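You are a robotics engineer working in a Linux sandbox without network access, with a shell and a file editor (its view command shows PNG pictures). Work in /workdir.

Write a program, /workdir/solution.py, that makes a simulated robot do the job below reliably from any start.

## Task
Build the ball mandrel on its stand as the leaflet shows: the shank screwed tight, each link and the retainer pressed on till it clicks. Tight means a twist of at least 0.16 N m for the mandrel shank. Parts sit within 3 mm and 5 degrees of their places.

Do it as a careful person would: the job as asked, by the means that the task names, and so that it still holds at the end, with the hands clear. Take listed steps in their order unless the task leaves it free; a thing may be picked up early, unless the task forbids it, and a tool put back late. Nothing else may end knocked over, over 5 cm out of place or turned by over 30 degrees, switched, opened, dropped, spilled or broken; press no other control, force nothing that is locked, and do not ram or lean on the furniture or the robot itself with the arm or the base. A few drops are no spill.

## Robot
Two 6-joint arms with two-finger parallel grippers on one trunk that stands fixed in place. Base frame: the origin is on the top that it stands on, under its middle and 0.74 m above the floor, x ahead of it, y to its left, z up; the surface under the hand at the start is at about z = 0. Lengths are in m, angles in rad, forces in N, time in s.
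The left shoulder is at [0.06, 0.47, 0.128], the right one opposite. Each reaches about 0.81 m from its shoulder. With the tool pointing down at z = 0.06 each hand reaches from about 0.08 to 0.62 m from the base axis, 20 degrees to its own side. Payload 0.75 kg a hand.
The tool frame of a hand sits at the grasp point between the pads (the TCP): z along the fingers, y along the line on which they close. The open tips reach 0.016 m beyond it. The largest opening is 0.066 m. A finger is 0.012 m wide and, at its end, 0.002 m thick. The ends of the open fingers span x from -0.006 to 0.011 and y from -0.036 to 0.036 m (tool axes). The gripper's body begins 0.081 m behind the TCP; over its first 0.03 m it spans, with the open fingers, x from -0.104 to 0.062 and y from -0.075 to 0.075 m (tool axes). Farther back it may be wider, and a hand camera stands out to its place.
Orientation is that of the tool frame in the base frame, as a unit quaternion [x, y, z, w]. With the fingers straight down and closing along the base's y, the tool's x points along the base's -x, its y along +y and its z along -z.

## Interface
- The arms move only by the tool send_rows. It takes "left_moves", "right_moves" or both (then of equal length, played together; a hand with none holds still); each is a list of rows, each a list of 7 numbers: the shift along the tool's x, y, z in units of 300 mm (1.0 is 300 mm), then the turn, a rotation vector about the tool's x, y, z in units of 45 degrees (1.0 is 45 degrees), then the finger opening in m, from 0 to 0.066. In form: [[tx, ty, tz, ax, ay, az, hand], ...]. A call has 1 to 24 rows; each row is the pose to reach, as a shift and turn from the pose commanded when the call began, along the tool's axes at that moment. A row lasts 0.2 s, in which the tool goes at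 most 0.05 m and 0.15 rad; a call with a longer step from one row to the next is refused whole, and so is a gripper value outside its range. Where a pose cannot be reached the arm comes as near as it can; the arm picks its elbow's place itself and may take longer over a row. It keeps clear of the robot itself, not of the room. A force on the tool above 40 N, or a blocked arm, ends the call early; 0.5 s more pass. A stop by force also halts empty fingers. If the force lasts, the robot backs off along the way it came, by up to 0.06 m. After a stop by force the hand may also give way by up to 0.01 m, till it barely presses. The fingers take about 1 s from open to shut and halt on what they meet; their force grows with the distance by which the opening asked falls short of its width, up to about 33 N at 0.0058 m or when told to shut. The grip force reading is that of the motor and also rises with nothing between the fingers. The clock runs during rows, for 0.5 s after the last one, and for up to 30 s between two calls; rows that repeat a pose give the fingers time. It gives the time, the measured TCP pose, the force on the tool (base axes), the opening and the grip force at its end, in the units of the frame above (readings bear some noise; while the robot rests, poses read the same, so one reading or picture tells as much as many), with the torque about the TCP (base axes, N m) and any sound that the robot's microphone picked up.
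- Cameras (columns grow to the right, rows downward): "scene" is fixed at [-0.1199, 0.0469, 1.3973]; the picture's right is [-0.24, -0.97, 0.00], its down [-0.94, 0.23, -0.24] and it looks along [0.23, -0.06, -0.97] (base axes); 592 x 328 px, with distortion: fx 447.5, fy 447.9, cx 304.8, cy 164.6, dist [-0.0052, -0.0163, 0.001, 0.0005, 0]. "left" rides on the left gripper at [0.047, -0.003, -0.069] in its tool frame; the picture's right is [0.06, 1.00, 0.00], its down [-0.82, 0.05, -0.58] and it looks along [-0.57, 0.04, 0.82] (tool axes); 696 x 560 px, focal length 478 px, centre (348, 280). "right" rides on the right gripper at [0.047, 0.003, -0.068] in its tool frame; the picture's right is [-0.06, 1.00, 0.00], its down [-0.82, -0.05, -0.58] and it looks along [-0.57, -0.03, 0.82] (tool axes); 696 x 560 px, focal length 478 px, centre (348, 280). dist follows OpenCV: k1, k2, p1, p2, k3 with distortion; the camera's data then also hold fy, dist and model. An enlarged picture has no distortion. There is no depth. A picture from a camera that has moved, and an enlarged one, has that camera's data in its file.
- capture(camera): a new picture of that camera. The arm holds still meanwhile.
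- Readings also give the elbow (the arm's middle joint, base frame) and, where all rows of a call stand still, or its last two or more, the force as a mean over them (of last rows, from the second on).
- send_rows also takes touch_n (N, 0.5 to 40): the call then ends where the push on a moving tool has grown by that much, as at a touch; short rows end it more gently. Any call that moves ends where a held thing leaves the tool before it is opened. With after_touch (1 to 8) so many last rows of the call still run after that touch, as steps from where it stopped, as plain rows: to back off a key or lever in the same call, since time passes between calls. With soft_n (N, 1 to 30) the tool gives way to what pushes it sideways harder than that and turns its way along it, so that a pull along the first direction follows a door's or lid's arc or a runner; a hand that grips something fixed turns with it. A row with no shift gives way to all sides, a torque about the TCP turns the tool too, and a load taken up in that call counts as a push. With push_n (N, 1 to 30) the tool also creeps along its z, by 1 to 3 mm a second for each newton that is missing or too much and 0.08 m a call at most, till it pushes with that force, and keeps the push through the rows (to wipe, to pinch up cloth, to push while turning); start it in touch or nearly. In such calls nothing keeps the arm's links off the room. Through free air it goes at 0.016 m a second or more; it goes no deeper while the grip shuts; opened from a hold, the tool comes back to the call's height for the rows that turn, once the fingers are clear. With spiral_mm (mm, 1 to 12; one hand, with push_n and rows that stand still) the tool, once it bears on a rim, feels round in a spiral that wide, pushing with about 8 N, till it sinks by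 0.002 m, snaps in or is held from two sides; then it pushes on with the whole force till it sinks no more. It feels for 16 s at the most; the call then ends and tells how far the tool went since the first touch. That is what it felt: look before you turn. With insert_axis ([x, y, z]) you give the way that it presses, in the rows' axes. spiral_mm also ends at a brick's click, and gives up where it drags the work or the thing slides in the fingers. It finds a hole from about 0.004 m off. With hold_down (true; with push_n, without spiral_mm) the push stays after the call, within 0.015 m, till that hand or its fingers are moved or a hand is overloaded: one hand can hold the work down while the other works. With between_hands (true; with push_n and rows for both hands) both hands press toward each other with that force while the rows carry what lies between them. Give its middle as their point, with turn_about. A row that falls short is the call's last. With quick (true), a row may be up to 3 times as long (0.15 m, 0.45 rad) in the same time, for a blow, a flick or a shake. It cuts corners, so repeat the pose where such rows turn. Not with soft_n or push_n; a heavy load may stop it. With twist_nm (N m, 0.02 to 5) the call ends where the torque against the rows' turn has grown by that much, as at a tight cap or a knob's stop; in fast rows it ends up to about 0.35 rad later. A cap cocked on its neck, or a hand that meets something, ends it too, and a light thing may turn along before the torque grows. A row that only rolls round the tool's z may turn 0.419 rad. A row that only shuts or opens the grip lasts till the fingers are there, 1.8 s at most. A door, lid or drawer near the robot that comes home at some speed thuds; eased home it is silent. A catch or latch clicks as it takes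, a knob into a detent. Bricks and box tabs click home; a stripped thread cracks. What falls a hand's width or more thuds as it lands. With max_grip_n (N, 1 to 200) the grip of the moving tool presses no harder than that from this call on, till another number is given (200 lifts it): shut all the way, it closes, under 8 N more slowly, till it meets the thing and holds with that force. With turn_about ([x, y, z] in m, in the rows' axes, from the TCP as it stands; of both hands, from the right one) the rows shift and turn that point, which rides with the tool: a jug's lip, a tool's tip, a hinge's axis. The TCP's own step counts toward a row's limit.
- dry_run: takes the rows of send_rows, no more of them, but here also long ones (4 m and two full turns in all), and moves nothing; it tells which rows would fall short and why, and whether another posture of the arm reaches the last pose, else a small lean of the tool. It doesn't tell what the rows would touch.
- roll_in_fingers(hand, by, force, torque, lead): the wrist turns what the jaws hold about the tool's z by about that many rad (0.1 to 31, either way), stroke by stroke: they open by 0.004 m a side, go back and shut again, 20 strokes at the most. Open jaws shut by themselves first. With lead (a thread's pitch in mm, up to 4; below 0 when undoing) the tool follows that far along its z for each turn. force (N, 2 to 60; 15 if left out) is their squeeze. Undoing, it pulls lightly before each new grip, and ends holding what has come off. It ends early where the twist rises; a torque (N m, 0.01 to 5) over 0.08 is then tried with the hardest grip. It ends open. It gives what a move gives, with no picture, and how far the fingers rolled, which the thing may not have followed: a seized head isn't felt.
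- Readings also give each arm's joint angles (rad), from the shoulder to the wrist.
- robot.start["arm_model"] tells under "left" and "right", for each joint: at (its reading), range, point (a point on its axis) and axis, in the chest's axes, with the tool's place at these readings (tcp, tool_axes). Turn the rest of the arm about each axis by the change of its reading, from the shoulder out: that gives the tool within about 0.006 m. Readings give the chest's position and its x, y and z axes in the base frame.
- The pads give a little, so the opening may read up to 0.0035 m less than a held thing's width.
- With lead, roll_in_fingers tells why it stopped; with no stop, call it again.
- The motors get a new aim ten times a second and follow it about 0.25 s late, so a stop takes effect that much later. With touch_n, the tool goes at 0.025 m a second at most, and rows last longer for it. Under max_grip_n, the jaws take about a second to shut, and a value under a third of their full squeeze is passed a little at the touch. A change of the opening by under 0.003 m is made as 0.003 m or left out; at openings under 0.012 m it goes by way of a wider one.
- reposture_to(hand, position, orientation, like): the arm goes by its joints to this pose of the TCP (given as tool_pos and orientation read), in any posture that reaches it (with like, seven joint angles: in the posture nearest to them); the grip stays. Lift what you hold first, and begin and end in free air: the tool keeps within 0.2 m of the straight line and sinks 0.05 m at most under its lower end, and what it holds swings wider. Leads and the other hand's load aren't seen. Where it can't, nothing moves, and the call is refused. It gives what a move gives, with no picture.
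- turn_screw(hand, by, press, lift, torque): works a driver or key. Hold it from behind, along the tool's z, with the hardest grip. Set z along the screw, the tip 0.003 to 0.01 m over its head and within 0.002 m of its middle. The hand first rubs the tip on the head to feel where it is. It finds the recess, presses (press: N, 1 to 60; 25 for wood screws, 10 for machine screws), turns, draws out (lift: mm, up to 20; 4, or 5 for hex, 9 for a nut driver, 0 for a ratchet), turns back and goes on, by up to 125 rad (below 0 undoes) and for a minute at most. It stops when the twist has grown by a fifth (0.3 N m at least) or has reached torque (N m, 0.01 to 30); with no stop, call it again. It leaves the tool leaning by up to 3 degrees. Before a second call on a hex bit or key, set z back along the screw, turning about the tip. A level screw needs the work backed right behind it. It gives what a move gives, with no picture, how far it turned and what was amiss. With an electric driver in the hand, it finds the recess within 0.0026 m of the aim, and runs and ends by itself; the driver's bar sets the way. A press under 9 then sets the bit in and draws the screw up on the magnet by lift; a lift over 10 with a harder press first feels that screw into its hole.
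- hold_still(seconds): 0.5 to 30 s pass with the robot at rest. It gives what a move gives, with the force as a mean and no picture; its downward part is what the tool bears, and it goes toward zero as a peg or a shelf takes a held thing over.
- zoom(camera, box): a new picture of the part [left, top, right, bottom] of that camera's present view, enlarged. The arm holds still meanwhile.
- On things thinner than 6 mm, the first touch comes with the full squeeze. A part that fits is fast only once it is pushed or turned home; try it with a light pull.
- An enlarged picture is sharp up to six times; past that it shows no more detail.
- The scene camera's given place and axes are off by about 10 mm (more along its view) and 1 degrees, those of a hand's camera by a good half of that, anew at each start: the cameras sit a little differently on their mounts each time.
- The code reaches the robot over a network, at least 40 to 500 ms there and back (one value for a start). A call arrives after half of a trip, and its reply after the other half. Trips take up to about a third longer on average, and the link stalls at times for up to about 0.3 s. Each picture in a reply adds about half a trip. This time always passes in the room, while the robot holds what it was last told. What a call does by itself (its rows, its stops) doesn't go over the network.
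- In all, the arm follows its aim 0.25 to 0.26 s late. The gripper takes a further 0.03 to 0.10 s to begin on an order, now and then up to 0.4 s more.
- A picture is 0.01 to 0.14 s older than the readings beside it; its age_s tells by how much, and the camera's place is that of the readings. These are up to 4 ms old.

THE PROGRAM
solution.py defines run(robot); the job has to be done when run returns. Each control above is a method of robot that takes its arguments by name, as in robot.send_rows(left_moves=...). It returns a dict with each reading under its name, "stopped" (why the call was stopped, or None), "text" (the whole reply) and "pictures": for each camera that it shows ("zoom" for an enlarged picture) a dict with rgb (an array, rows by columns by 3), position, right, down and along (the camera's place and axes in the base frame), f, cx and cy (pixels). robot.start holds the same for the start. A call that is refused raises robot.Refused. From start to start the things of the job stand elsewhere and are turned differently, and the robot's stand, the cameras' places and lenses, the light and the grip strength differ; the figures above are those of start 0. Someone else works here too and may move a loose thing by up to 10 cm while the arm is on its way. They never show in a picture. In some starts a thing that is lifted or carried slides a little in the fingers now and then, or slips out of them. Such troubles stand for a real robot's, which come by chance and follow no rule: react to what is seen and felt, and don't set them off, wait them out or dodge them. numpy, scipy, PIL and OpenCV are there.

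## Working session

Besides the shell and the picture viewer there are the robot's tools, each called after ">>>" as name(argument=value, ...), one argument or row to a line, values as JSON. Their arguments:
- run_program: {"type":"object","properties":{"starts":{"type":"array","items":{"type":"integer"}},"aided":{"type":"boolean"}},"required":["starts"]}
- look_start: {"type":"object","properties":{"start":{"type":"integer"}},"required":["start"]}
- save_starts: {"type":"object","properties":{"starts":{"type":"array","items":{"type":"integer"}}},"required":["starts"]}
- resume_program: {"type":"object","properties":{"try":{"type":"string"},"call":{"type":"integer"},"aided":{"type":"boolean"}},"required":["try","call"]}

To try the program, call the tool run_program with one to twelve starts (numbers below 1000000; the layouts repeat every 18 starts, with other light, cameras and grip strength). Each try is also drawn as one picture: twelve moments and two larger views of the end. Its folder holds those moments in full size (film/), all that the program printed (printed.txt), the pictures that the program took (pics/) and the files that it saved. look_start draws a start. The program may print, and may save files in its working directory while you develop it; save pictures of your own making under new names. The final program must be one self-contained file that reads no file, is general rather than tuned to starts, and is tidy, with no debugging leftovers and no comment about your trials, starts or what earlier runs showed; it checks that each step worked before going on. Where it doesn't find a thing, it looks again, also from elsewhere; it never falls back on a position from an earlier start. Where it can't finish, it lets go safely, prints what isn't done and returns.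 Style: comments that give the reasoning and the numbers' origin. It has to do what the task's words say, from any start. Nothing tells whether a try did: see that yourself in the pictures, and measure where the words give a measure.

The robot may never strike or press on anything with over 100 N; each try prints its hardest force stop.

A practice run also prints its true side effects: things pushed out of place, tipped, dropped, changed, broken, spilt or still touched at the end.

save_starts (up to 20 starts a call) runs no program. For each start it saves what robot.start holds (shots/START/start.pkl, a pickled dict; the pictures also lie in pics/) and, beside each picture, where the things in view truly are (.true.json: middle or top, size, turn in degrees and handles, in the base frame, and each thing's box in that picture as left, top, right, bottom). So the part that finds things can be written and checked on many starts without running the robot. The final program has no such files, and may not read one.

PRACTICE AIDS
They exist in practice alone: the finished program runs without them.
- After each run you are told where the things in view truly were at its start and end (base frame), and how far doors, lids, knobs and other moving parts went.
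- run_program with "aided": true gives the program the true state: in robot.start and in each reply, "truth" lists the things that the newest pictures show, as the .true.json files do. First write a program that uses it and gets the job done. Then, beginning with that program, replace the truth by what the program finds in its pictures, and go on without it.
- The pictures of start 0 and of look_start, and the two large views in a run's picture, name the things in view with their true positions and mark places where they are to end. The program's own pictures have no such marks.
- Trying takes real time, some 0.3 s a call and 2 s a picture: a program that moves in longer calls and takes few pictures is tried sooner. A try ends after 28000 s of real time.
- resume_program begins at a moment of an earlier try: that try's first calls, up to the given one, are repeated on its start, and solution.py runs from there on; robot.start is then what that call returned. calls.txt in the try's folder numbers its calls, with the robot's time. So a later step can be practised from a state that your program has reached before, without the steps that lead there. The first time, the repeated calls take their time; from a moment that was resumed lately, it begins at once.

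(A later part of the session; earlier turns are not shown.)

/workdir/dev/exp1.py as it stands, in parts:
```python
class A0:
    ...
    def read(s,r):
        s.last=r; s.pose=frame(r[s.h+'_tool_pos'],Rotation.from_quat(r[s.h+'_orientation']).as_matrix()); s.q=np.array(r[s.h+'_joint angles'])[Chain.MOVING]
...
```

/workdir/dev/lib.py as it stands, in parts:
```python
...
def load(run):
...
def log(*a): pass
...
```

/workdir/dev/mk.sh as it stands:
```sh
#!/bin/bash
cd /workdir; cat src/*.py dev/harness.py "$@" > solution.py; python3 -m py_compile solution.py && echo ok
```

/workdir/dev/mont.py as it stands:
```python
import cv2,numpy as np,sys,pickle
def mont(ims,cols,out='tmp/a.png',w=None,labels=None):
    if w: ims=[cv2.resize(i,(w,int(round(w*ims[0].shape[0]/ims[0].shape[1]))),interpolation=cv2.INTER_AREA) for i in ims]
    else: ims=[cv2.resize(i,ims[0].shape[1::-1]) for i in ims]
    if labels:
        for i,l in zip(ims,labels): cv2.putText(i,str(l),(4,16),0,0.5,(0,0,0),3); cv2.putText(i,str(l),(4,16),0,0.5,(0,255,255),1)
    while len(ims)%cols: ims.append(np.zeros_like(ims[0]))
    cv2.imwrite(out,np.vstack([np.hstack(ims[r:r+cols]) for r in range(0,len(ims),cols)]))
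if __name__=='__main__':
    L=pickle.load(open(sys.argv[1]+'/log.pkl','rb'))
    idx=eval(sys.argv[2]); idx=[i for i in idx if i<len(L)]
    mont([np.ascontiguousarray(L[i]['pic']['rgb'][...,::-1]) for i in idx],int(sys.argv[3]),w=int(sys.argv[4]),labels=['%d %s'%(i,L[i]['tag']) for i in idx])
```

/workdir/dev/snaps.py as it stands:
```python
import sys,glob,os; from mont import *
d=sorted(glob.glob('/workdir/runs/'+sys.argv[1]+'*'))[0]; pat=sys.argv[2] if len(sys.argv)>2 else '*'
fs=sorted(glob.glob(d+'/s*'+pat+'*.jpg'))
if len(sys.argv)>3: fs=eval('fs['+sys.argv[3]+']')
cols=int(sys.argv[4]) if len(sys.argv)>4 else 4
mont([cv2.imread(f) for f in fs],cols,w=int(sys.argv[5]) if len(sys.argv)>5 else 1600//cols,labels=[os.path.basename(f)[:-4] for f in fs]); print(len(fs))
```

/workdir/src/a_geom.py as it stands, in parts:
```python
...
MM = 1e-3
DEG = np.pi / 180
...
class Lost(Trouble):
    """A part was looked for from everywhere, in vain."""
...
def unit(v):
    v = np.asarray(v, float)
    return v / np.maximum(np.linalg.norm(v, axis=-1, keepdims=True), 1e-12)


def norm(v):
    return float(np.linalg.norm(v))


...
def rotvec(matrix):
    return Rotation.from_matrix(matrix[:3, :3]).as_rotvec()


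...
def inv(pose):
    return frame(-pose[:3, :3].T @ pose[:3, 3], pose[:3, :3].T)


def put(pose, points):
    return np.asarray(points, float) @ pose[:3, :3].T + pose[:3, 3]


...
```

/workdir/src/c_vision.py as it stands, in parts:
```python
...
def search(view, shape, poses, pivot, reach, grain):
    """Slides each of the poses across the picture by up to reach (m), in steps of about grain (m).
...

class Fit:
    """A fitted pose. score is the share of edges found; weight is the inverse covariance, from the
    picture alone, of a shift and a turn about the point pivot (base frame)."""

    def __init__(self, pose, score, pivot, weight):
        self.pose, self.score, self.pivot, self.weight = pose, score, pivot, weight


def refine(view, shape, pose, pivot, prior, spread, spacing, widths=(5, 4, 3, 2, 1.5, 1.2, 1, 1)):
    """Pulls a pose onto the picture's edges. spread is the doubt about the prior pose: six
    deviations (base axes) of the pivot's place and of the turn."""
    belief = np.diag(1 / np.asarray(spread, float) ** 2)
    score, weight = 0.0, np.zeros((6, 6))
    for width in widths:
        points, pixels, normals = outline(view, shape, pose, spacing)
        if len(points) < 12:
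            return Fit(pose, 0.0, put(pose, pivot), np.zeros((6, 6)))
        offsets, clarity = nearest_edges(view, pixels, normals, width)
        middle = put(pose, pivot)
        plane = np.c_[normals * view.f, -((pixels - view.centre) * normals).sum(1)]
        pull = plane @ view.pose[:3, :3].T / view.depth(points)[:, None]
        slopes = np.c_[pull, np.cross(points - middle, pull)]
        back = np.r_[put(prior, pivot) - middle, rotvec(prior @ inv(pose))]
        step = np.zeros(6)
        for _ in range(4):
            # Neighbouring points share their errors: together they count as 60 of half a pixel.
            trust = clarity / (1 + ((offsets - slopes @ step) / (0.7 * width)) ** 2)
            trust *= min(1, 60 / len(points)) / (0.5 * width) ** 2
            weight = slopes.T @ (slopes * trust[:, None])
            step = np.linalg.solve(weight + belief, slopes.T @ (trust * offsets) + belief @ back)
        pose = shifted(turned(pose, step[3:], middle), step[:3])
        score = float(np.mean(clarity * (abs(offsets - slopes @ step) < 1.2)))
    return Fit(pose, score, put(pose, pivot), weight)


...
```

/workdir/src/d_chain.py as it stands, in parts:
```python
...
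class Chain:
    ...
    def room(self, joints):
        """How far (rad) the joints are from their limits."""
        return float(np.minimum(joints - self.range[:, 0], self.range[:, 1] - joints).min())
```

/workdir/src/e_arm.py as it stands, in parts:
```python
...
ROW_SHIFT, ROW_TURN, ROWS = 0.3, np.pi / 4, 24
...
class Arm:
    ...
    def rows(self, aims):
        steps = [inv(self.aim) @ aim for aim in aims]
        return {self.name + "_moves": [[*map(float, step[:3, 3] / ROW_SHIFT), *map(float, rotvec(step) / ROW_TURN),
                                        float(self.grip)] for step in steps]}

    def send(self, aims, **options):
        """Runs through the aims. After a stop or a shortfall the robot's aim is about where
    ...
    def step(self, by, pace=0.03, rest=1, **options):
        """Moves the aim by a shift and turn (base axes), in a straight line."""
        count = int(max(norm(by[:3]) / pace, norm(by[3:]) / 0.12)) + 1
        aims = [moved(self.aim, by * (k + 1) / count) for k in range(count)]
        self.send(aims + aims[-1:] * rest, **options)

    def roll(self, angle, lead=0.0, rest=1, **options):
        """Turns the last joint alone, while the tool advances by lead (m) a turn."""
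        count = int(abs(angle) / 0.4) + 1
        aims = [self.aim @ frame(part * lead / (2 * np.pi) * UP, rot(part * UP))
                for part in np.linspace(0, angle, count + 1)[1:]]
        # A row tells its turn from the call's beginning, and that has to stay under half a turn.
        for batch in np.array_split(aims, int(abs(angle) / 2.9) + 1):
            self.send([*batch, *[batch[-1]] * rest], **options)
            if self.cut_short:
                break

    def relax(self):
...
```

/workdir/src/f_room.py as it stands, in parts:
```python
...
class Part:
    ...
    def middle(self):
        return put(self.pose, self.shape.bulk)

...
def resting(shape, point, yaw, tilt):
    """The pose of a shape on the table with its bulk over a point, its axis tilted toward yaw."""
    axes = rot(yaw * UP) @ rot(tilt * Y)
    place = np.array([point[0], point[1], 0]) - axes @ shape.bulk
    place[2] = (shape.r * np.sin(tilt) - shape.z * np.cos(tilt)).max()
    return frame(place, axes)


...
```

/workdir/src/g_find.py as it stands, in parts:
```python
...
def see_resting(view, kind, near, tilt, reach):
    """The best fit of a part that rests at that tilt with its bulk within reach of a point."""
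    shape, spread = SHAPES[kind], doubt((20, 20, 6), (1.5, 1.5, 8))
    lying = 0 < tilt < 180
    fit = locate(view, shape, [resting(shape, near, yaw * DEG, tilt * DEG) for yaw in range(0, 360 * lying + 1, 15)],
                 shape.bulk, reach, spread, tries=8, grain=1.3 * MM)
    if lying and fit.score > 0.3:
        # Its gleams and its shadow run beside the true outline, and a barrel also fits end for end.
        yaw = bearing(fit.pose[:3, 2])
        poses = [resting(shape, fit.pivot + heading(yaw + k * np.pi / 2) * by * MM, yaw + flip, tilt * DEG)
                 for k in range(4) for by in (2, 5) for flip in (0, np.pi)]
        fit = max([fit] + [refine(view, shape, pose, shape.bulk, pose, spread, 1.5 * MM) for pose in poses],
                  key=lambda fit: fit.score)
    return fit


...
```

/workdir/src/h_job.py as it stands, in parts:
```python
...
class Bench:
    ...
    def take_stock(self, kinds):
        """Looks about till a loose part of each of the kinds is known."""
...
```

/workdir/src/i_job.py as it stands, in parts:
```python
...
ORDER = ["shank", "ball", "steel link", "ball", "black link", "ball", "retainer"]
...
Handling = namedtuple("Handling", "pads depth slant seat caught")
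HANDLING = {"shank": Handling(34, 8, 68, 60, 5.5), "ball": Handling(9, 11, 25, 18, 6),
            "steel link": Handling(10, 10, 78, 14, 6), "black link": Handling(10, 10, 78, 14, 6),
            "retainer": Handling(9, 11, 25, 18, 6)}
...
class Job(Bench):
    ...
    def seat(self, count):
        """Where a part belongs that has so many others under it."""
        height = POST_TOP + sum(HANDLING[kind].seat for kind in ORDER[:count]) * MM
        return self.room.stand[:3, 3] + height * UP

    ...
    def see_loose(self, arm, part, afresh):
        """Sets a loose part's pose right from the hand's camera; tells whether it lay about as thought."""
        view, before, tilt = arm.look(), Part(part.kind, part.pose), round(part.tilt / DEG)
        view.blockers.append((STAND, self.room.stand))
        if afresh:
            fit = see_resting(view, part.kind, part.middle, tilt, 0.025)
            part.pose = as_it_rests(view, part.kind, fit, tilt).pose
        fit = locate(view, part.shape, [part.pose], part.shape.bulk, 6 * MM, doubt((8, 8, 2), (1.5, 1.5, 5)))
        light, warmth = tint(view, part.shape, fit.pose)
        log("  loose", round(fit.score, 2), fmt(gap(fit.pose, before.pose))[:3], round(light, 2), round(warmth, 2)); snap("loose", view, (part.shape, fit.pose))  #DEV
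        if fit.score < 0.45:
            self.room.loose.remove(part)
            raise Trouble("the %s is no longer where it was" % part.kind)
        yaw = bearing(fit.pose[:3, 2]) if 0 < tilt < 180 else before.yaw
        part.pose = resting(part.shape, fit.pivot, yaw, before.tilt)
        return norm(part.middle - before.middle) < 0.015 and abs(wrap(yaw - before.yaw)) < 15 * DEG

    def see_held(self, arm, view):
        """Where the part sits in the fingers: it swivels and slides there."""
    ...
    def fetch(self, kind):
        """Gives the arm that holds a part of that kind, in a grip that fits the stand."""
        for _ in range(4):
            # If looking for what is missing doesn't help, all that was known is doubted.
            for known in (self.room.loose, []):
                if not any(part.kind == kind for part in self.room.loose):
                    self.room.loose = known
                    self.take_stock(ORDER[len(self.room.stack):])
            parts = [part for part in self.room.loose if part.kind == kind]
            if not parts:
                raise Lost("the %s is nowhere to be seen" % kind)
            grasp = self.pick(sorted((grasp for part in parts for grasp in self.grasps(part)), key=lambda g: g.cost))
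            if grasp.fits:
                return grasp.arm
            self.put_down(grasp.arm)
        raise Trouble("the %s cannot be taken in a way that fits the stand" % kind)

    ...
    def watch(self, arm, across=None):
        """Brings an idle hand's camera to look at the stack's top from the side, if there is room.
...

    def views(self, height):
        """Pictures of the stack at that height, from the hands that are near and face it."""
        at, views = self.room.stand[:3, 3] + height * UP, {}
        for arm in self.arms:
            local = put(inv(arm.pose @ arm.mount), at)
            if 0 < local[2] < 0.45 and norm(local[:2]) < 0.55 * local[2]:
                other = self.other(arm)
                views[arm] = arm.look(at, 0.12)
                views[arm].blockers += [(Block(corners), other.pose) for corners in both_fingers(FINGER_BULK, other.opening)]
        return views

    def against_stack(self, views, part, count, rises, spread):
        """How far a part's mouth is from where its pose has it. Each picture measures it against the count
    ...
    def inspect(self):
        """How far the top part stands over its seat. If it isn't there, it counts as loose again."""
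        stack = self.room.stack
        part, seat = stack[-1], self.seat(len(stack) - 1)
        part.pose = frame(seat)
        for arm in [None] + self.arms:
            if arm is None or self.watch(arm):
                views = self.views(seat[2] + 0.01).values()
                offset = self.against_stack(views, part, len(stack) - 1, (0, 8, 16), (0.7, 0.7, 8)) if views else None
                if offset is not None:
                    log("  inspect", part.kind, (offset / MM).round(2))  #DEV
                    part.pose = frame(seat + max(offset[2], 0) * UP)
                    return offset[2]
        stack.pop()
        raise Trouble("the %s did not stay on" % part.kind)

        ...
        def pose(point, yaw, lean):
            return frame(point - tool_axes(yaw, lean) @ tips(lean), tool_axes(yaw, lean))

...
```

View /workdir/runs/023_start36/film.png

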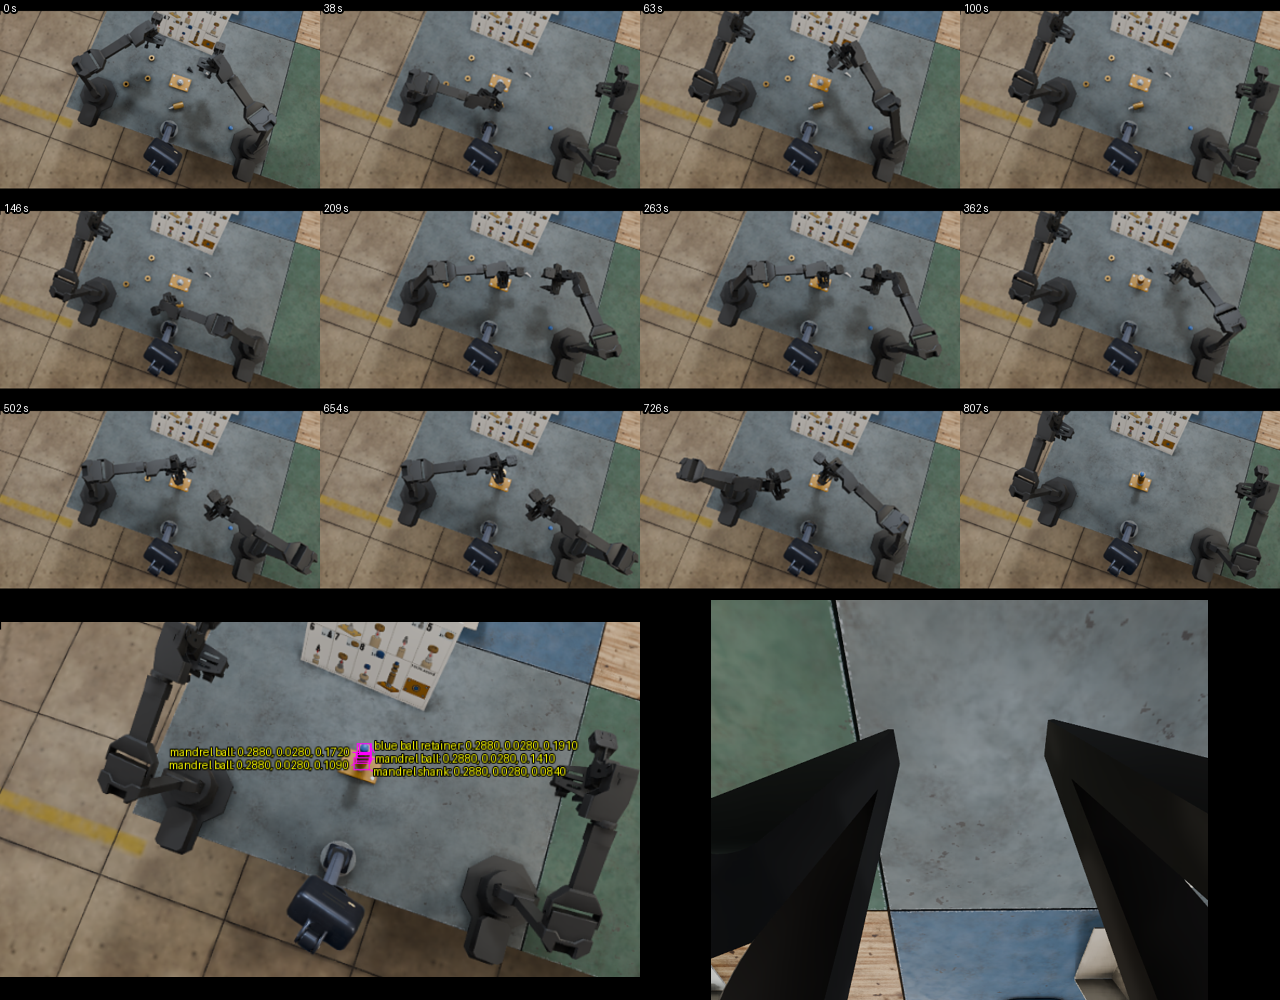

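```bash
cd /workdir && sed -n 231,360p runs/023_start36/log.txt | grep -v '^ *[0-9]* *[0-9.]*      \[' | cut -c1-170; python3 dev/snaps.py 023 'loose' ':8' 4; grep -n '^32[7-9]\|^33[0-3]' runs/023_start36/calls.txt | cut -c1-300 | head
```

```text
 426  580.2   held 0.59 [ 2.4  0.  13.7] slant 71.3 side -1.1 w 0.0231
 426  580.2    view 0.77 0.79 stack [3.  0.9 2.3] seen [-4.3 -3.7 -2.7] cam [-2.1 -0.8  5.9] tilt [-0.1  6.7 -0.1]
 426  580.2    view 0.8 0.7 stack [-2.6  0.3 -0.2] seen [ 0.1  0.1 -1.2] cam [ 0.1 -1.1 -0.4] tilt [ 0.6  4.2 -0. ]
 426  580.2   mouth off [-2.1  0.4 -1.3] at [-0.2 -0.4 -9.5]
 428  583.7 checkpoint on4
 430  583.7    view 0.85 0.86 stack [2.8 0.7 2.3] seen [-1.3 -2.9 -0.4] cam [0.1 0.7 3.1] tilt [-1.2  0.3  0. ]
 430  583.7    view 0.79 0.89 stack [-4.   0.1 -0.1] seen [ 4.6 -0.7  1.5] cam [ 0.3 -0.5  4.8] tilt [-0.1 -1.   0. ]
 430  583.7   inspect black link [0.22 0.05 1.09]
 434  593.0 above black link left 300 0 1.11 [ 1.09  0.54  0.93 -0.    1.67  0.04]
 439  597.2   top 0.81 [-0.9 -0.5 -1.8  0.1 -0.8]
 442  600.1   top 0.85 [-1.3 -0.6 -1.5  0.1 -0.9]
 448  607.3    push [ 0.2  1.  -1.3  0.5  0.2] 11.4 [ 3.9 -6.  12.9] 
 449  609.1    push [ 0.1  1.1 -1.2  0.8  0.3] 13.4 [ 3.1 -5.  14.7] 
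 450  610.9    push [-0.1  1.5  0.3  1.5  0.7] 12.9 [ 1.9 -2.  13.5] 
 451  612.7   !! left heard: snap
 451  612.7    push [0.1 1.4 1.5 1.5 0.7] 16.8 [ 2.7 -3.4 17.8] snap
 455  616.5    view 0.84 0.84 stack [-1.5  0.2  2.4] seen [ 1.1 -0.5 -3.9] cam [ 0.6 -1.4  3.7] tilt [ 0.1 -0.9  0. ]
 455  616.5   inspect black link [ 0.42  0.13 -0.98]
 455  616.5 checkpoint done5
 459  620.5   identified ball 0.9 [0.252 0.223 0.009] 0
 459  620.5 stock; missing {}
 465  628.2 pick ball left slant 25 cost 0.84 open 0.055 [ 0.99  0.35  1.9  -0.14  1.31  2.89] [0.252 0.223 0.009]
 466  628.2   loose 0.97 [ 0.2 -2.1  0.5] 0.38 0.84
 469  631.2   loose 0.98 [0.2 0.4 0.2] 0.23 0.88
 473  636.2   shut 0.0361 [-0.4  0.4 -0.  -0.1  0.  -0.5] 4.0
 475  638.0   held 0.94 [ 3.5 -0.2 11.4] slant 24.6 side -0.4 w 0.0361
 478  646.5 carry ball 300 0.01 [ 1.09  0.2   1.51 -0.01  1.    0.05]
 480  649.5   watch right 0.27
 490  658.0   held 0.93 [ 3.5 -0.2 11.4] slant 24.6 side -0.5 w 0.0361
 490  658.0    view 0.8 0.93 stack [-1.3 -0.4 -1. ] seen [1.3 0.5 1. ] cam [ 1.3  1.1 -0.3] tilt [ 0.  0. -0.]
 490  658.0    view 0.83 0.88 stack [ 0.5 -0.7  0.7] seen [ 1.9 -1.5  0.1] cam [-2.4  0.1 -0.2] tilt [ 0.4  0.5 -0. ]
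 490  658.0   mouth off [ 2.2 -0.8 -0.2] at [ 4.  -0.9 10.1]
 512  683.1   held 0.78 [ 3.6 -0.2 11. ] slant 24.4 side -1.0 w 0.0361
 512  683.1    view 0.68 0.93 stack [-1.8 -0.1 -0.7] seen [1.8 0.1 0.6] cam [1.6 1.  0.5] tilt [0. 0. 0.]
 512  683.1    view 0.73 0.89 stack [ 0.3 -1.4  0.7] seen [ 1.4 -2.2  0.5] cam [-2.4  0.1 -1.2] tilt [0.3 0.6 0. ]
 512  683.1   mouth off [ 2.3 -0.7 -0.2] at [  0.4  -0.1 -28.1]
 515  687.7 checkpoint on5
 517  687.7    view 0.76 0.97 stack [-1.5  0.2 -0.3] seen [0.  0.5 0.8] cam [ 0.3  0.5 -0.8] tilt [-0.5 -1.   0. ]
 517  687.7    view 0.72 0.98 stack [ 0.2 -1.3  0.8] seen [-1.  -2.4  0.9] cam [-0.4  0.  -2.8] tilt [ 0.1 -0.3  0. ]
 517  687.7   inspect ball [ 0.36 -0.15 -0.14]
 517  687.7 checkpoint done6
 522  700.4 pick retainer right slant 25 cost 0.64 open 0.042 [ 1.26 -0.08  2.53 -0.14  1.12  2.92] [ 0.13  -0.339  0.009]
 524  701.4   loose 1.0 [ 3.4 -2.4 -1.1] 0.3 -1.37
 527  704.5   loose 0.99 [ 0.2  0.8 -0.6] 0.18 -1.26
 531  709.6   shut 0.023 [-1.2  0.4  0.3  0.6 -0.3  0.8] 1.3
 533  711.4   held 0.81 [ 5.8  0.  10.4] slant 24.2 side -0.3 w 0.023
 536  719.8 carry retainer 70 0.02 [ 1.12  0.39  1.18  0.04  1.15 -0.11]
 538  722.6   watch left 0.29
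 545  728.1   held 0.9 [ 5.8  0.1 10.5] slant 25.5 side -0.2 w 0.0227
 545  728.1    view 0.76 0.95 stack [-0.3  2.3  1.6] seen [ 2.7 -4.7  0.4] cam [-1.2  2.2  4.8] tilt [-3.8 -1.4  0. ]
 545  728.1    view 0.8 0.89 stack [-0.6 -1.6  1.3] seen [ 0.6  1.6 -1.3] cam [ 0.1 -0.3  2.1] tilt [-0.  0. -0.]
 545  728.1   mouth off [-0.4 -1.3  1.6] at [ 1.  -3.5 11.7]
 568  754.3   held 0.94 [ 6.   0.  10.3] slant 25.7 side -0.2 w 0.0227
 568  754.3    view 0.8 0.93 stack [-1.4  3.7  2.5] seen [ 4.1 -5.7 -0.7] cam [-0.9  1.7  6.8] tilt [-3.2 -2.2 -0. ]
 568  754.3    view 0.86 0.94 stack [-0.6 -1.5  0.9] seen [ 0.6  1.5 -0.9] cam [ 0.  -0.   1.8] tilt [ 0. -0.  0.]
 568  754.3   mouth off [-0.2 -1.   1.6] at [-0.1  0.4 -8.1]
 571  759.7 checkpoint on6
 573  759.7    view 0.83 0.99 stack [-1.5  3.5  2.5] seen [ 5.  -4.9 -0.9] cam [0.3 1.5 6.8] tilt [-1.2 -1.8  0. ]
 573  759.7    view 0.98 0.99 stack [-0.4 -1.7  1.4] seen [ 0.7  3.2 -1.3] cam [0.6 0.4 3.4] tilt [ 1.3 -0.4  0. ]
 573  759.7   inspect retainer [-0.09  0.53  1.91]
 577  766.9 above retainer left 300 0 1.3 [ 1.09  0.58  0.74 -0.    1.82  0.04]
 581  770.3   top 0.93 [-0.7 -0.2 -2.  -0.5 -1.2]
 590  778.7   top 0.94 [-0.9 -0.2 -2.  -0.5 -1.4]
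 599  789.5    push [-0.7  1.2  3.7  0.   0.1] 8.0 [  6.  -10.4  10.5] 
 600  791.3    push [-0.7  1.5  3.8  0.4  0.3] 10.9 [ 4.8 -8.7 13.2] 
 601  793.1    push [-0.7  1.3  3.7  0.8  0.6] 12.5 [ 5.1 -8.  14.7] 
 602  794.9    push [-0.5  1.2  3.7  1.2  0.8] 15.2 [ 4.  -6.4 17.2] 
 603  796.7    push [-0.5  0.9  3.8  1.7  1. ] 17.8 [ 3.7 -5.3 19.5] 
 604  798.5   !! left heard: snap
 604  798.5    push [-0.1  0.6  4.6  2.1  1.2] 19.5 [ 2.7 -4.2 21. ] snap
 608  802.7    view 0.91 0.98 stack [-1.4  0.2  1.3] seen [ 0.4 -0.6 -2.6] cam [-0.  -0.9  2.5] tilt [-0.4 -1.1  0. ]
 608  802.7   inspect retainer [ 0.03 -0.15 -0.92]
 608  802.7 checkpoint done7
8
327:327 467.3 s send_rows
328:328 468.7 s send_rows
329:329 470.7 s send_rows
330:330 470.8 s dry_run
331:331 470.9 s dry_run
332:332 471.1 s dry_run
333:333 471.2 s dry_run
```

View /workdir/tmp/a.png

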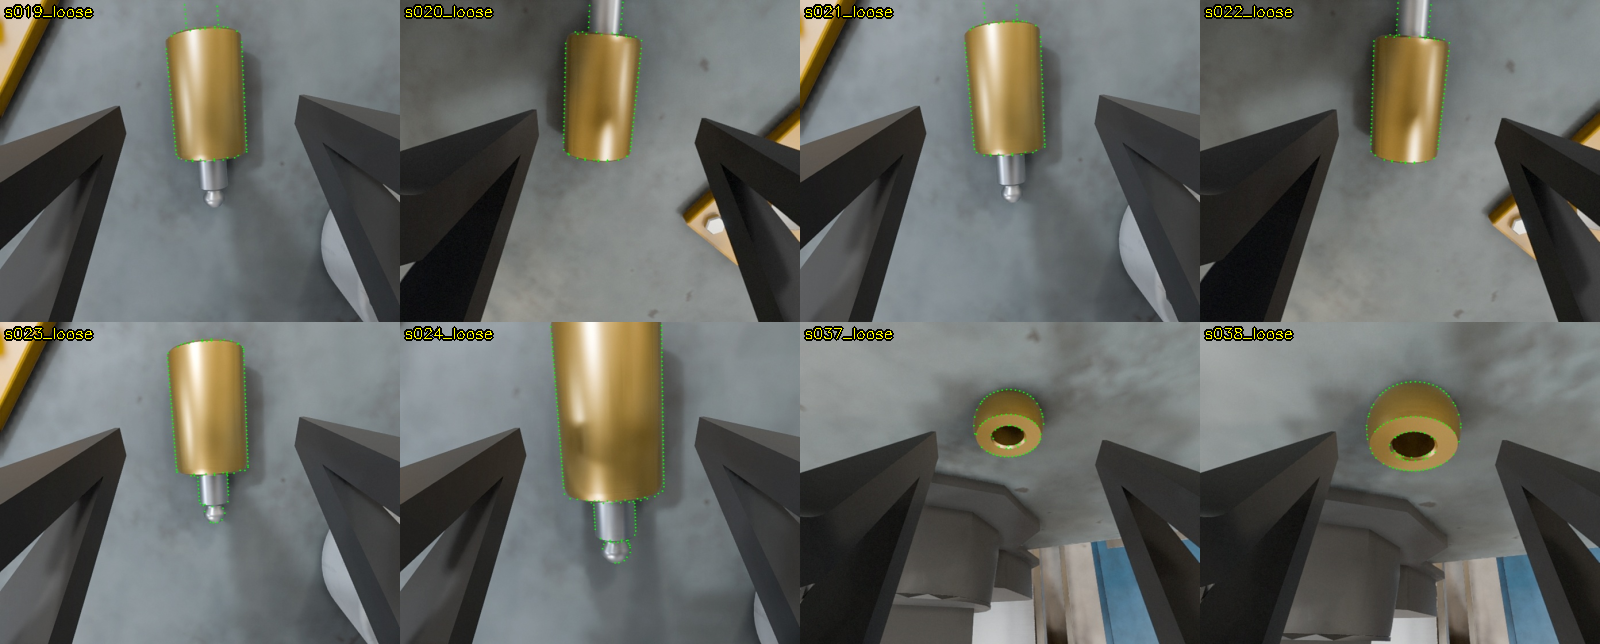

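```bash
cd /workdir && cat dev/lib.py | head -30; python3 - <<'E'
import pickle
L=pickle.load(open('runs/023_start36/log.pkl','rb'))
for n,name,kw,r in L['events']:
    if 328<=n<=339:
        print(n,name,r['text'][:600].replace('\n',' | ') if name=='dry_run' else (r['stopped'],r['left_joint angles'],r['left_tool_pos'],r['left_gripper_width']))
from collections import Counter
print(Counter(e[1] for e in L['events']))
print(Counter(e[3]['text'][:80] for e in L['events'] if e[1]=='dry_run').most_common(12))
E
```

```text
import glob, pickle, sys, os, time
for _f in sorted(glob.glob('/workdir/src/*.py')): exec(compile(open(_f).read(),_f,'exec'))
from mont import mont
np.set_printoptions(precision=4, suppress=True, linewidth=200)
def load(run):
    run=glob.glob(f'/workdir/runs/{run}*')[0] if not os.path.isdir(run) else run
    D=pickle.load(open(run+'/log.pkl','rb')); files=sorted(f for f in glob.glob(run+'/pics/*.png') if not os.path.basename(f).startswith('000'))
    for k,p in D['start']['pictures'].items(): p['rgb']=Lazy(f'{run}/pics/000_{k}.png')
    i=0
    for e in D['events']:
        for p in e[3].get('pictures',{}).values(): p['rgb']=Lazy(files[i]); i+=1
    D['dir']=run
    return D
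class Lazy:
    def __init__(s,f): s.f=f
def pic(e):
    p=dict(list(e[3]['pictures'].values())[0]) if isinstance(e,tuple) else dict(e)
    p['rgb']=np.ascontiguousarray(cv2.imread(p['rgb'].f)[...,::-1]); return p
def base(v,scale=1): return cv2.resize((255*(v.rgb[...,::-1]/255.)**0.7).astype('u1'),None,fx=scale,fy=scale,interpolation=cv2.INTER_CUBIC)
def draw(v,shape,pose,im=None,col=(0,255,0),scale=1,sp=None):
    if im is None: im=base(v,scale)
    sp=sp or max(0.5e-3,5*v.depth(pose[:3,3])/v.f/scale)
    for u in (outline(v,shape,pose,sp)[1]+.5)*scale-.5: cv2.circle(im,tuple(np.round(u*16).astype(int)),12,col,-1,cv2.LINE_AA,4)
    return im
def rpose(r,h): return frame(r[h+'_tool_pos'],Rotation.from_quat(r[h+'_orientation']).as_matrix())
def rq(r,h): return np.array(r[h+'_joint angles'])[Chain.MOVING]
def log(*a): pass
def snap(*a): pass
def fmt(g): return (np.asarray(g)/doubt(1,1)).round(1)
328 send_rows (None, [0.791, 0.353, 0.0, 1.887, 0.206, 1.344, -2.861], [0.2513, 0.2199, 0.0261], 0.0361)
329 send_rows ('stopped in row 5 (left hand): the held thing left the tool; the commanded pose is now the measured one', [0.791, 0.258, 0.0, 1.831, 0.204, 1.496, -2.834], [0.2501, 0.2203, 0.0773], 0.0)
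330 dry_run left hand would fall short: row 22 (row 22: joint 5 at its end (1 is at the shoulder); short by 0.011 m and 4.049 rad; another posture of the arm reaches the last pose)
331 dry_run left hand would fall short: row 23 (row 23: joint 5 at its end (1 is at the shoulder); short by 0.017 m and 3.648 rad; another posture of the arm reaches the last pose)
332 dry_run left hand would fall short: row 11 (row 11: joint 5 at its end (1 is at the shoulder); short by 0.024 m and 4.294 rad; another posture of the arm reaches the last pose)
333 dry_run left hand would fall short: row 16, 17, 18, 19, 20, 21, 22, 23, 24 (row 16: joint 5 at its end (1 is at the shoulder); short by 0.031 m and 4.294 rad; another posture of the arm reaches the last pose)
334 dry_run left hand would fall short: row 22 (row 22: joint 5 at its end (1 is at the shoulder); short by 0.011 m and 4.049 rad; another posture of the arm reaches the last pose)
335 dry_run left hand would fall short: row 23 (row 23: joint 5 at its end (1 is at the shoulder); short by 0.017 m and 3.648 rad; another posture of the arm reaches the last pose)
336 dry_run left hand would fall short: row 11 (row 11: joint 5 at its end (1 is at the shoulder); short by 0.024 m and 4.294 rad; another posture of the arm reaches the last pose)
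337 dry_run left hand would fall short: row 16, 17, 18, 19, 20, 21, 22, 23, 24 (row 16: joint 5 at its end (1 is at the shoulder); short by 0.031 m and 4.294 rad; another posture of the arm reaches the last pose)
338 dry_run every row is in reach
339 send_rows (None, [0.489, 0.654, 0.0, 1.19, 0.187, 1.754, -2.85], [0.4236, 0.2353, 0.0729], 0.0551)
Counter({'send_rows': 429, 'dry_run': 74, 'capture': 70, 'zoom': 35})
[('every row is in reach', 58), ('left hand would fall short: row 16, 17, 18, 19, 20, 21, 22, 23, 24 (row 16: join', 4), ('left hand would fall short: row 11, 12, 13, 14, 15, 16, 17, 18, 19, 20, 21, 22, ', 2), ('left hand would fall short: row 22 (row 22: joint 5 at its end (1 is at the shou', 2), ('left hand would fall short: row 23 (row 23: joint 5 at its end (1 is at the shou', 2), ('left hand would fall short: row 11 (row 11: joint 5 at its end (1 is at the shou', 2), ('left hand would fall short: row 23, 24 (row 23: joint 6 at its end (1 is at the ', 1), ('left hand would fall short: row 24 (row 24: joint 6 at its end (1 is at the shou', 1), ('left hand would fall short: row 8, 9, 10, 11, 12, 13, 14, 15, 16, 17, 18, 19, 20', 1), ('left hand would fall short: row 12, 13, 14, 15, 16, 17, 18, 19, 20, 21, 22, 23, ', 1)]
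```

```bash
cd /workdir && python3 - <<'E'
def sub(p,a,b,n=1):
    s=open(p).read(); assert s.count(a)>=1,(p,a); open(p,'w').write(s.replace(a,b))
p='src/c_vision.py'
sub(p,'''class Fit:
    """A fitted pose. score is the share of edges found; weight is the inverse covariance, from the
    picture alone, of a shift and a turn about the point pivot (base frame)."""

    def __init__(self, pose, score, pivot, weight):
        self.pose, self.score, self.pivot, self.weight = pose, score, pivot, weight
''','''# A fitted pose, the share of its edges that were found, the place of its pivot, and the length (m)
# of its edges in sight.
Fit = namedtuple("Fit", "pose score pivot length")
''')
sub(p,'''    score, weight = 0.0, np.zeros((6, 6))
    for width''','''    for width''')
sub(p,"return Fit(pose, 0.0, put(pose, pivot), np.zeros((6, 6)))","return Fit(pose, 0.0, put(pose, pivot), 0.0)")
sub(p,'''        score = float(np.mean(clarity * (abs(offsets - slopes @ step) < 1.2)))
    return Fit(pose, score, put(pose, pivot), weight)''','''    score = float(np.mean(clarity * (abs(offsets - slopes @ step) < 1.2)))
    return Fit(pose, score, put(pose, pivot), len(points) * spacing)''')
p='src/g_find.py'
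sub(p,'''        fit = max([fit] + [refine(view, shape, pose, shape.bulk, pose, spread, 1.5 * MM) for pose in poses],
                  key=lambda fit: fit.score)''','''        # Edges found count for a pose, edges missed against it, and those out of sight not at all.
        fit = max((refine(view, shape, pose, shape.bulk, pose, spread, 1.5 * MM) for pose in poses + [fit.pose]),
                  key=lambda fit: (fit.score - 0.45) * fit.length)''')
p='src/e_arm.py'
sub(p,'''        steps = [inv(self.aim) @ aim for aim in aims]
        return {self.name + "_moves": [[*map(float, step[:3, 3] / ROW_SHIFT), *map(float, rotvec(step) / ROW_TURN),
                                        float(self.grip)] for step in steps]}
''','''        rows, turn = [], np.zeros(3)
        for step in (inv(self.aim) @ aim for aim in aims):
            # Past half a turn the rotation vector has to grow on; the short way round is another move.
            short = rotvec(step)
            turn = min(short, short - 2 * np.pi * unit(short), key=lambda way: norm(way - turn))
            rows.append(np.r_[step[:3, 3] / ROW_SHIFT, turn / ROW_TURN, self.grip].tolist())
        return {self.name + "_moves": rows}
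''')
sub(p,'''            short = rotvec(step)
            turn = min(short, short - 2 * np.pi * unit(short), key''','''            least = rotvec(step)
            turn = min(least, least - 2 * np.pi * unit(least), key''')
sub(p,'''        # A row tells its turn from the call's beginning, and that has to stay under half a turn.
        for batch in np.array_split(aims, int(abs(angle) / 2.9) + 1):
            self.send([*batch, *[batch[-1]] * rest], **options)
            if self.cut_short:
                break
''','''        self.send(aims + aims[-1:] * rest, **options)
''')
p='src/i_job.py'
sub(p,'Handling(10, 10, 78, 14, 6)','Handling(10, 9.5, 78, 14, 6)')
sub(p,'''        part.pose = resting(part.shape, fit.pivot, yaw, before.tilt)
''','''        part.pose = resting(part.shape, fit.pivot, yaw, before.tilt)
        # The hand's height is a little off, and it is the height as the hand sees it that counts.
        part.pose[2, 3] += np.clip(fit.pivot[2] - part.middle[2], -2 * MM, 2 * MM) * (not afresh)
''')
sub(p,'''            # If looking for what is missing doesn't help, all that was known is doubted.
            for known in (self.room.loose, []):
                if not any(part.kind == kind for part in self.room.loose):
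                    self.room.loose = known
                    self.take_stock(ORDER[len(self.room.stack):])
            parts = [part for part in self.room.loose if part.kind == kind]
            if not parts:
                raise Lost("the %s is nowhere to be seen" % kind)
''','''            # If looking for what is missing doesn't help, all that was known is doubted.
            for self.room.loose in (self.room.loose, []):
                self.take_stock(ORDER[len(self.room.stack):])
                parts = [part for part in self.room.loose if part.kind == kind]
                if parts:
                    break
            else:
                raise Lost("the %s is nowhere to be seen" % kind)
''')
# inspect: a side view is needed for heights
sub(p,'''        for arm in [None] + self.arms:
            if arm is None or self.watch(arm):
                views = self.views(seat[2] + 0.01).values()
                offset = self.against_stack(views, part, len(stack) - 1, (0, 8, 16), (0.7, 0.7, 8)) if views else None
''','''        for arm in [None] + sorted(self.arms, key=lambda arm: norm(arm.pose[:3, 3] - seat)):
            if arm is None or self.watch(arm):
                # Heights are told well only from the side.
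                views = self.views(seat[2] + 0.01, 45 * DEG).values()
                offset = self.against_stack(views, part, len(stack) - 1, (0, 8, 16), (0.7, 0.7, 8)) if views else None
''')
sub(p,'''    def views(self, height):
        """Pictures of the stack at that height, from the hands that are near and face it."""''','''    def views(self, height, steepest=90 * DEG):
        """Pictures of the stack at that height, from the hands that are near and face it."""''')
sub(p,'''            local = put(inv(arm.pose @ arm.mount), at)
            if 0 < local[2] < 0.45 and norm(local[:2]) < 0.55 * local[2]:
''','''            camera = arm.pose @ arm.mount
            local, slope = put(inv(camera), at), np.arcsin(unit(camera[:3, 3] - at)[2])
            if 0 < local[2] < 0.45 and norm(local[:2]) < 0.55 * local[2] and slope < steepest:
''')
E
grep -n "weight" src/[cgh]*.py | head; dev/mk.sh; cat > dev/ev.py <<'E'
import sys,glob,re,os
for d in sorted(glob.glob('/workdir/runs/%s*'%sys.argv[1]),key=lambda d:int(d.split('start')[1])):
    L=open(d+'/log.txt').read().split('\n') if os.path.exists(d+'/log.txt') else []
    print('==',os.path.basename(d),'L%d'%(int(d.split('start')[1])%18),open(d+'/printed.txt').read()[-400:].strip())
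    for l in L:
        if re.search(r'TROUBLE|clear_up|put down|no watch|unsettled|NOTE',l) or ('!!' in l and not re.search('heard: snap$|torque grew',l)) or ('stock' in l and '{}' not in l): print('  ',l[:150])
    print('   snaps',sum('heard: snap' in l for l in L),'insp',' '.join(re.findall(r'([-0-9.e]+) *\]',l)[0] for l in L if ' inspect ' in l),'| tw',[l.split()[3] for l in L if ' twist ' in l][-1:], 'push',[re.findall(r'\] ([0-9.]+) \[',l)[0] for l in L if ' push ' in l and 'snap' in l])
E
```

```text
src/c_vision.py:179:            weight = slopes.T @ (slopes * trust[:, None])
src/c_vision.py:180:            step = np.linalg.solve(weight + belief, slopes.T @ (trust * offsets) + belief @ back)
ok
```

>>> run_program(
  starts=[37,38,39,40,41,42],
)

```text
start 37: the program ran to its end; ended at 786 s after 459 calls; force stops 5, the hardest at 49 N; side effects: none; picture: runs/024_start37/film.png
truly, at the start (base frame, m): mandrel ball middle [0.087, 0.059, 0.009], turned -87.0 degrees; mandrel ball middle [0.195, -0.107, 0.009], turned 147.0 degrees; mandrel ball middle [0.367, 0.212, 0.009], turned -75.0 degrees; mandrel shank middle [0.106, -0.056, 0.019], turned 157.0 degrees; steel mandrel link middle [0.347, -0.215, 0.01], turned -3.0 degrees; black mandrel link middle [0.416, -0.081, 0.01], turned 135.0 degrees; blue ball retainer middle [0.374, -0.303, 0.009], turned 31.0 degrees; leaflet middle [0.605, -0.071, 0.133], turned -77.0 degrees
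truly, at the end (base frame, m): mandrel ball middle [0.086, 0.059, 0.009], turned -87.0 degrees; mandrel ball middle [0.145, -0.141, 0.009], turned 147.0 degrees; mandrel ball middle [0.367, 0.212, 0.009], turned -75.0 degrees; mandrel shank middle [0.288, -0.072, 0.091], turned -115.0 degrees; steel mandrel link middle [0.347, -0.215, 0.01], turned -3.0 degrees; black mandrel link middle [0.416, -0.081, 0.01], turned 135.0 degrees; blue ball retainer middle [0.374, -0.303, 0.009], turned 31.0 degrees
Stopped: the right hand met something. Not done: shank, ball, steel link, ball, black link, ball, retainer.

start 38: the program ran to its end; ended at 792 s after 630 calls; force stops 0; side effects: none; picture: runs/024_start38/film.png
truly, at the start (base frame, m): mandrel ball middle [0.355, 0.076, 0.009], turned 34.0 degrees; mandrel ball middle [0.207, 0.096, 0.009], turned -163.0 degrees; mandrel ball middle [0.378, 0.219, 0.009], turned 141.0 degrees; mandrel shank middle [0.304, -0.203, 0.019], turned 27.0 degrees; steel mandrel link middle [0.266, 0.073, 0.01], turned -63.0 degrees; black mandrel link middle [0.386, -0.116, 0.01], turned 126.0 degrees; blue ball retainer middle [0.177, -0.019, 0.009], turned 170.0 degrees; leaflet middle [0.54, -0.09, 0.133], turned -88.0 degrees
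truly, at the end (base frame, m): mandrel ball middle [0.355, 0.076, 0.009], turned 34.0 degrees; mandrel ball middle [0.207, 0.096, 0.009], turned -163.0 degrees; mandrel ball middle [0.378, 0.219, 0.009], turned 141.0 degrees; mandrel shank middle [0.288, -0.072, 0.091], turned 11.0 degrees; steel mandrel link middle [0.266, 0.073, 0.01], turned -63.0 degrees; black mandrel link middle [0.386, -0.116, 0.01], turned 126.0 degrees; blue ball retainer middle [0.177, -0.019, 0.009], turned 170.0 degrees
Stopped: the right hand met something. Not done: shank, ball, steel link, ball, black link, ball, retainer.

start 39: the program ran to its end; ended at 219 s after 116 calls; force stops 0; side effects: none; picture: runs/024_start39/film.png
truly, at the start (base frame, m): mandrel ball middle [0.315, 0.231, 0.009], turned -5.0 degrees; mandrel ball middle [0.112, 0.038, 0.009], turned 124.0 degrees; mandrel ball middle [0.166, 0.155, 0.009], turned 84.0 degrees; mandrel shank middle [0.33, 0.094, 0.019], turned 121.0 degrees; steel mandrel link middle [0.335, -0.226, 0.01], turned -110.0 degrees; black mandrel link middle [0.214, -0.178, 0.01], turned -150.0 degrees; blue ball retainer middle [0.394, -0.205, 0.009], turned -97.0 degrees; leaflet middle [0.562, -0.109, 0.133], turned -88.0 degrees
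truly, at the end (base frame, m): mandrel ball middle [0.315, 0.231, 0.009], turned -5.0 degrees; mandrel ball middle [0.112, 0.038, 0.009], turned 124.0 degrees; mandrel ball middle [0.166, 0.155, 0.009], turned 84.0 degrees; mandrel shank middle [0.33, 0.094, 0.019], turned 121.0 degrees; steel mandrel link middle [0.335, -0.226, 0.01], turned -110.0 degrees; black mandrel link middle [0.214, -0.178, 0.01], turned -150.0 degrees; blue ball retainer middle [0.394, -0.205, 0.009], turned -97.0 degrees
Stopped: the shank lies otherwise than it seemed. Not done: shank, ball, steel link, ball, black link, ball, retainer.

start 40: the program ran to its end; ended at 691 s after 535 calls; force stops 0; side effects: none; picture: runs/024_start40/film.png
truly, at the start (base frame, m): mandrel ball middle [0.081, -0.164, 0.009], turned 18.0 degrees; mandrel ball middle [0.075, -0.248, 0.009], turned -23.0 degrees; mandrel ball middle [0.22, 0.05, 0.009], turned 26.0 degrees; mandrel shank middle [0.222, 0.25, 0.019], turned 1.0 degrees; steel mandrel link middle [0.011, 0.286, 0.01], turned -60.0 degrees; black mandrel link middle [0.12, 0.197, 0.01], turned -159.0 degrees; blue ball retainer middle [0.137, 0.353, 0.009], turned 171.0 degrees
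truly, at the end (base frame, m): mandrel ball middle [0.112, 0.072, 0.141], turned 175.0 degrees; mandrel ball middle [0.112, 0.072, 0.109], turned 128.0 degrees; mandrel ball middle [0.112, 0.072, 0.172], turned 81.0 degrees; mandrel shank middle [0.112, 0.072, 0.084], turned -86.0 degrees; steel mandrel link middle [0.112, 0.072, 0.139], turned 1.0 degrees; black mandrel link middle [0.112, 0.072, 0.171], turned 24.0 degrees; blue ball retainer middle [0.112, 0.072, 0.191], turned 2.0 degrees
The mandrel is built.

start 41: the program ran to its end; ended at 931 s after 590 calls; force stops 0; side effects: none; picture: runs/024_start41/film.png
truly, at the start (base frame, m): mandrel ball middle [0.186, -0.073, 0.009], turned 159.0 degrees; mandrel ball middle [0.138, 0.005, 0.009], turned 123.0 degrees; mandrel ball middle [0.26, 0.279, 0.009], turned 12.0 degrees; mandrel shank middle [0.204, 0.375, 0.019], turned -100.0 degrees; steel mandrel link middle [0.233, -0.176, 0.01], turned 59.0 degrees; black mandrel link middle [0.327, -0.25, 0.01], turned -135.0 degrees; blue ball retainer middle [0.382, -0.026, 0.009], turned 159.0 degrees; leaflet middle [0.614, 0.104, 0.133], turned -83.0 degrees
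truly, at the end (base frame, m): mandrel ball middle [0.288, 0.028, 0.141], turned 86.0 degrees; mandrel ball middle [0.288, 0.028, 0.172], turned 49.0 degrees; mandrel ball middle [0.288, 0.028, 0.109], turned -171.0 degrees; mandrel shank middle [0.288, 0.028, 0.084], turned -92.0 degrees; steel mandrel link middle [0.288, 0.028, 0.139], turned -29.0 degrees; black mandrel link middle [0.288, 0.028, 0.171], turned -43.0 degrees; blue ball retainer middle [0.288, 0.028, 0.191], turned 139.0 degrees
The mandrel is built.

start 42: the program ran to its end; ended at 529 s after 422 calls; force stops 7, the hardest at 40 N; side effects: none; picture: runs/024_start42/film.png
truly, at the start (base frame, m): mandrel ball middle [0.243, 0.119, 0.009], turned -24.0 degrees; mandrel ball middle [0.312, 0.072, 0.009], turned -55.0 degrees; mandrel ball middle [0.427, 0.029, 0.009], turned -152.0 degrees; mandrel shank middle [0.124, 0.058, 0.019], turned 143.0 degrees; steel mandrel link middle [0.389, -0.18, 0.01], turned -56.0 degrees; black mandrel link middle [0.189, -0.109, 0.01], turned 101.0 degrees; blue ball retainer middle [0.054, -0.129, 0.009], turned -117.0 degrees; leaflet middle [0.594, -0.189, 0.133], turned -97.0 degrees
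truly, at the end (base frame, m): mandrel ball middle [0.243, 0.119, 0.009], turned -24.0 degrees; mandrel ball middle [0.312, 0.072, 0.009], turned -55.0 degrees; mandrel ball middle [0.427, 0.029, 0.009], turned -152.0 degrees; mandrel shank middle [0.288, -0.072, 0.091], turned -64.0 degrees; steel mandrel link middle [0.389, -0.18, 0.01], turned -56.0 degrees; black mandrel link middle [0.189, -0.109, 0.01], turned 101.0 degrees; blue ball retainer middle [0.054, -0.129, 0.009], turned -117.0 degrees
Stopped: the right hand met something. Not done: shank, ball, steel link, ball, black link, ball, retainer.
```

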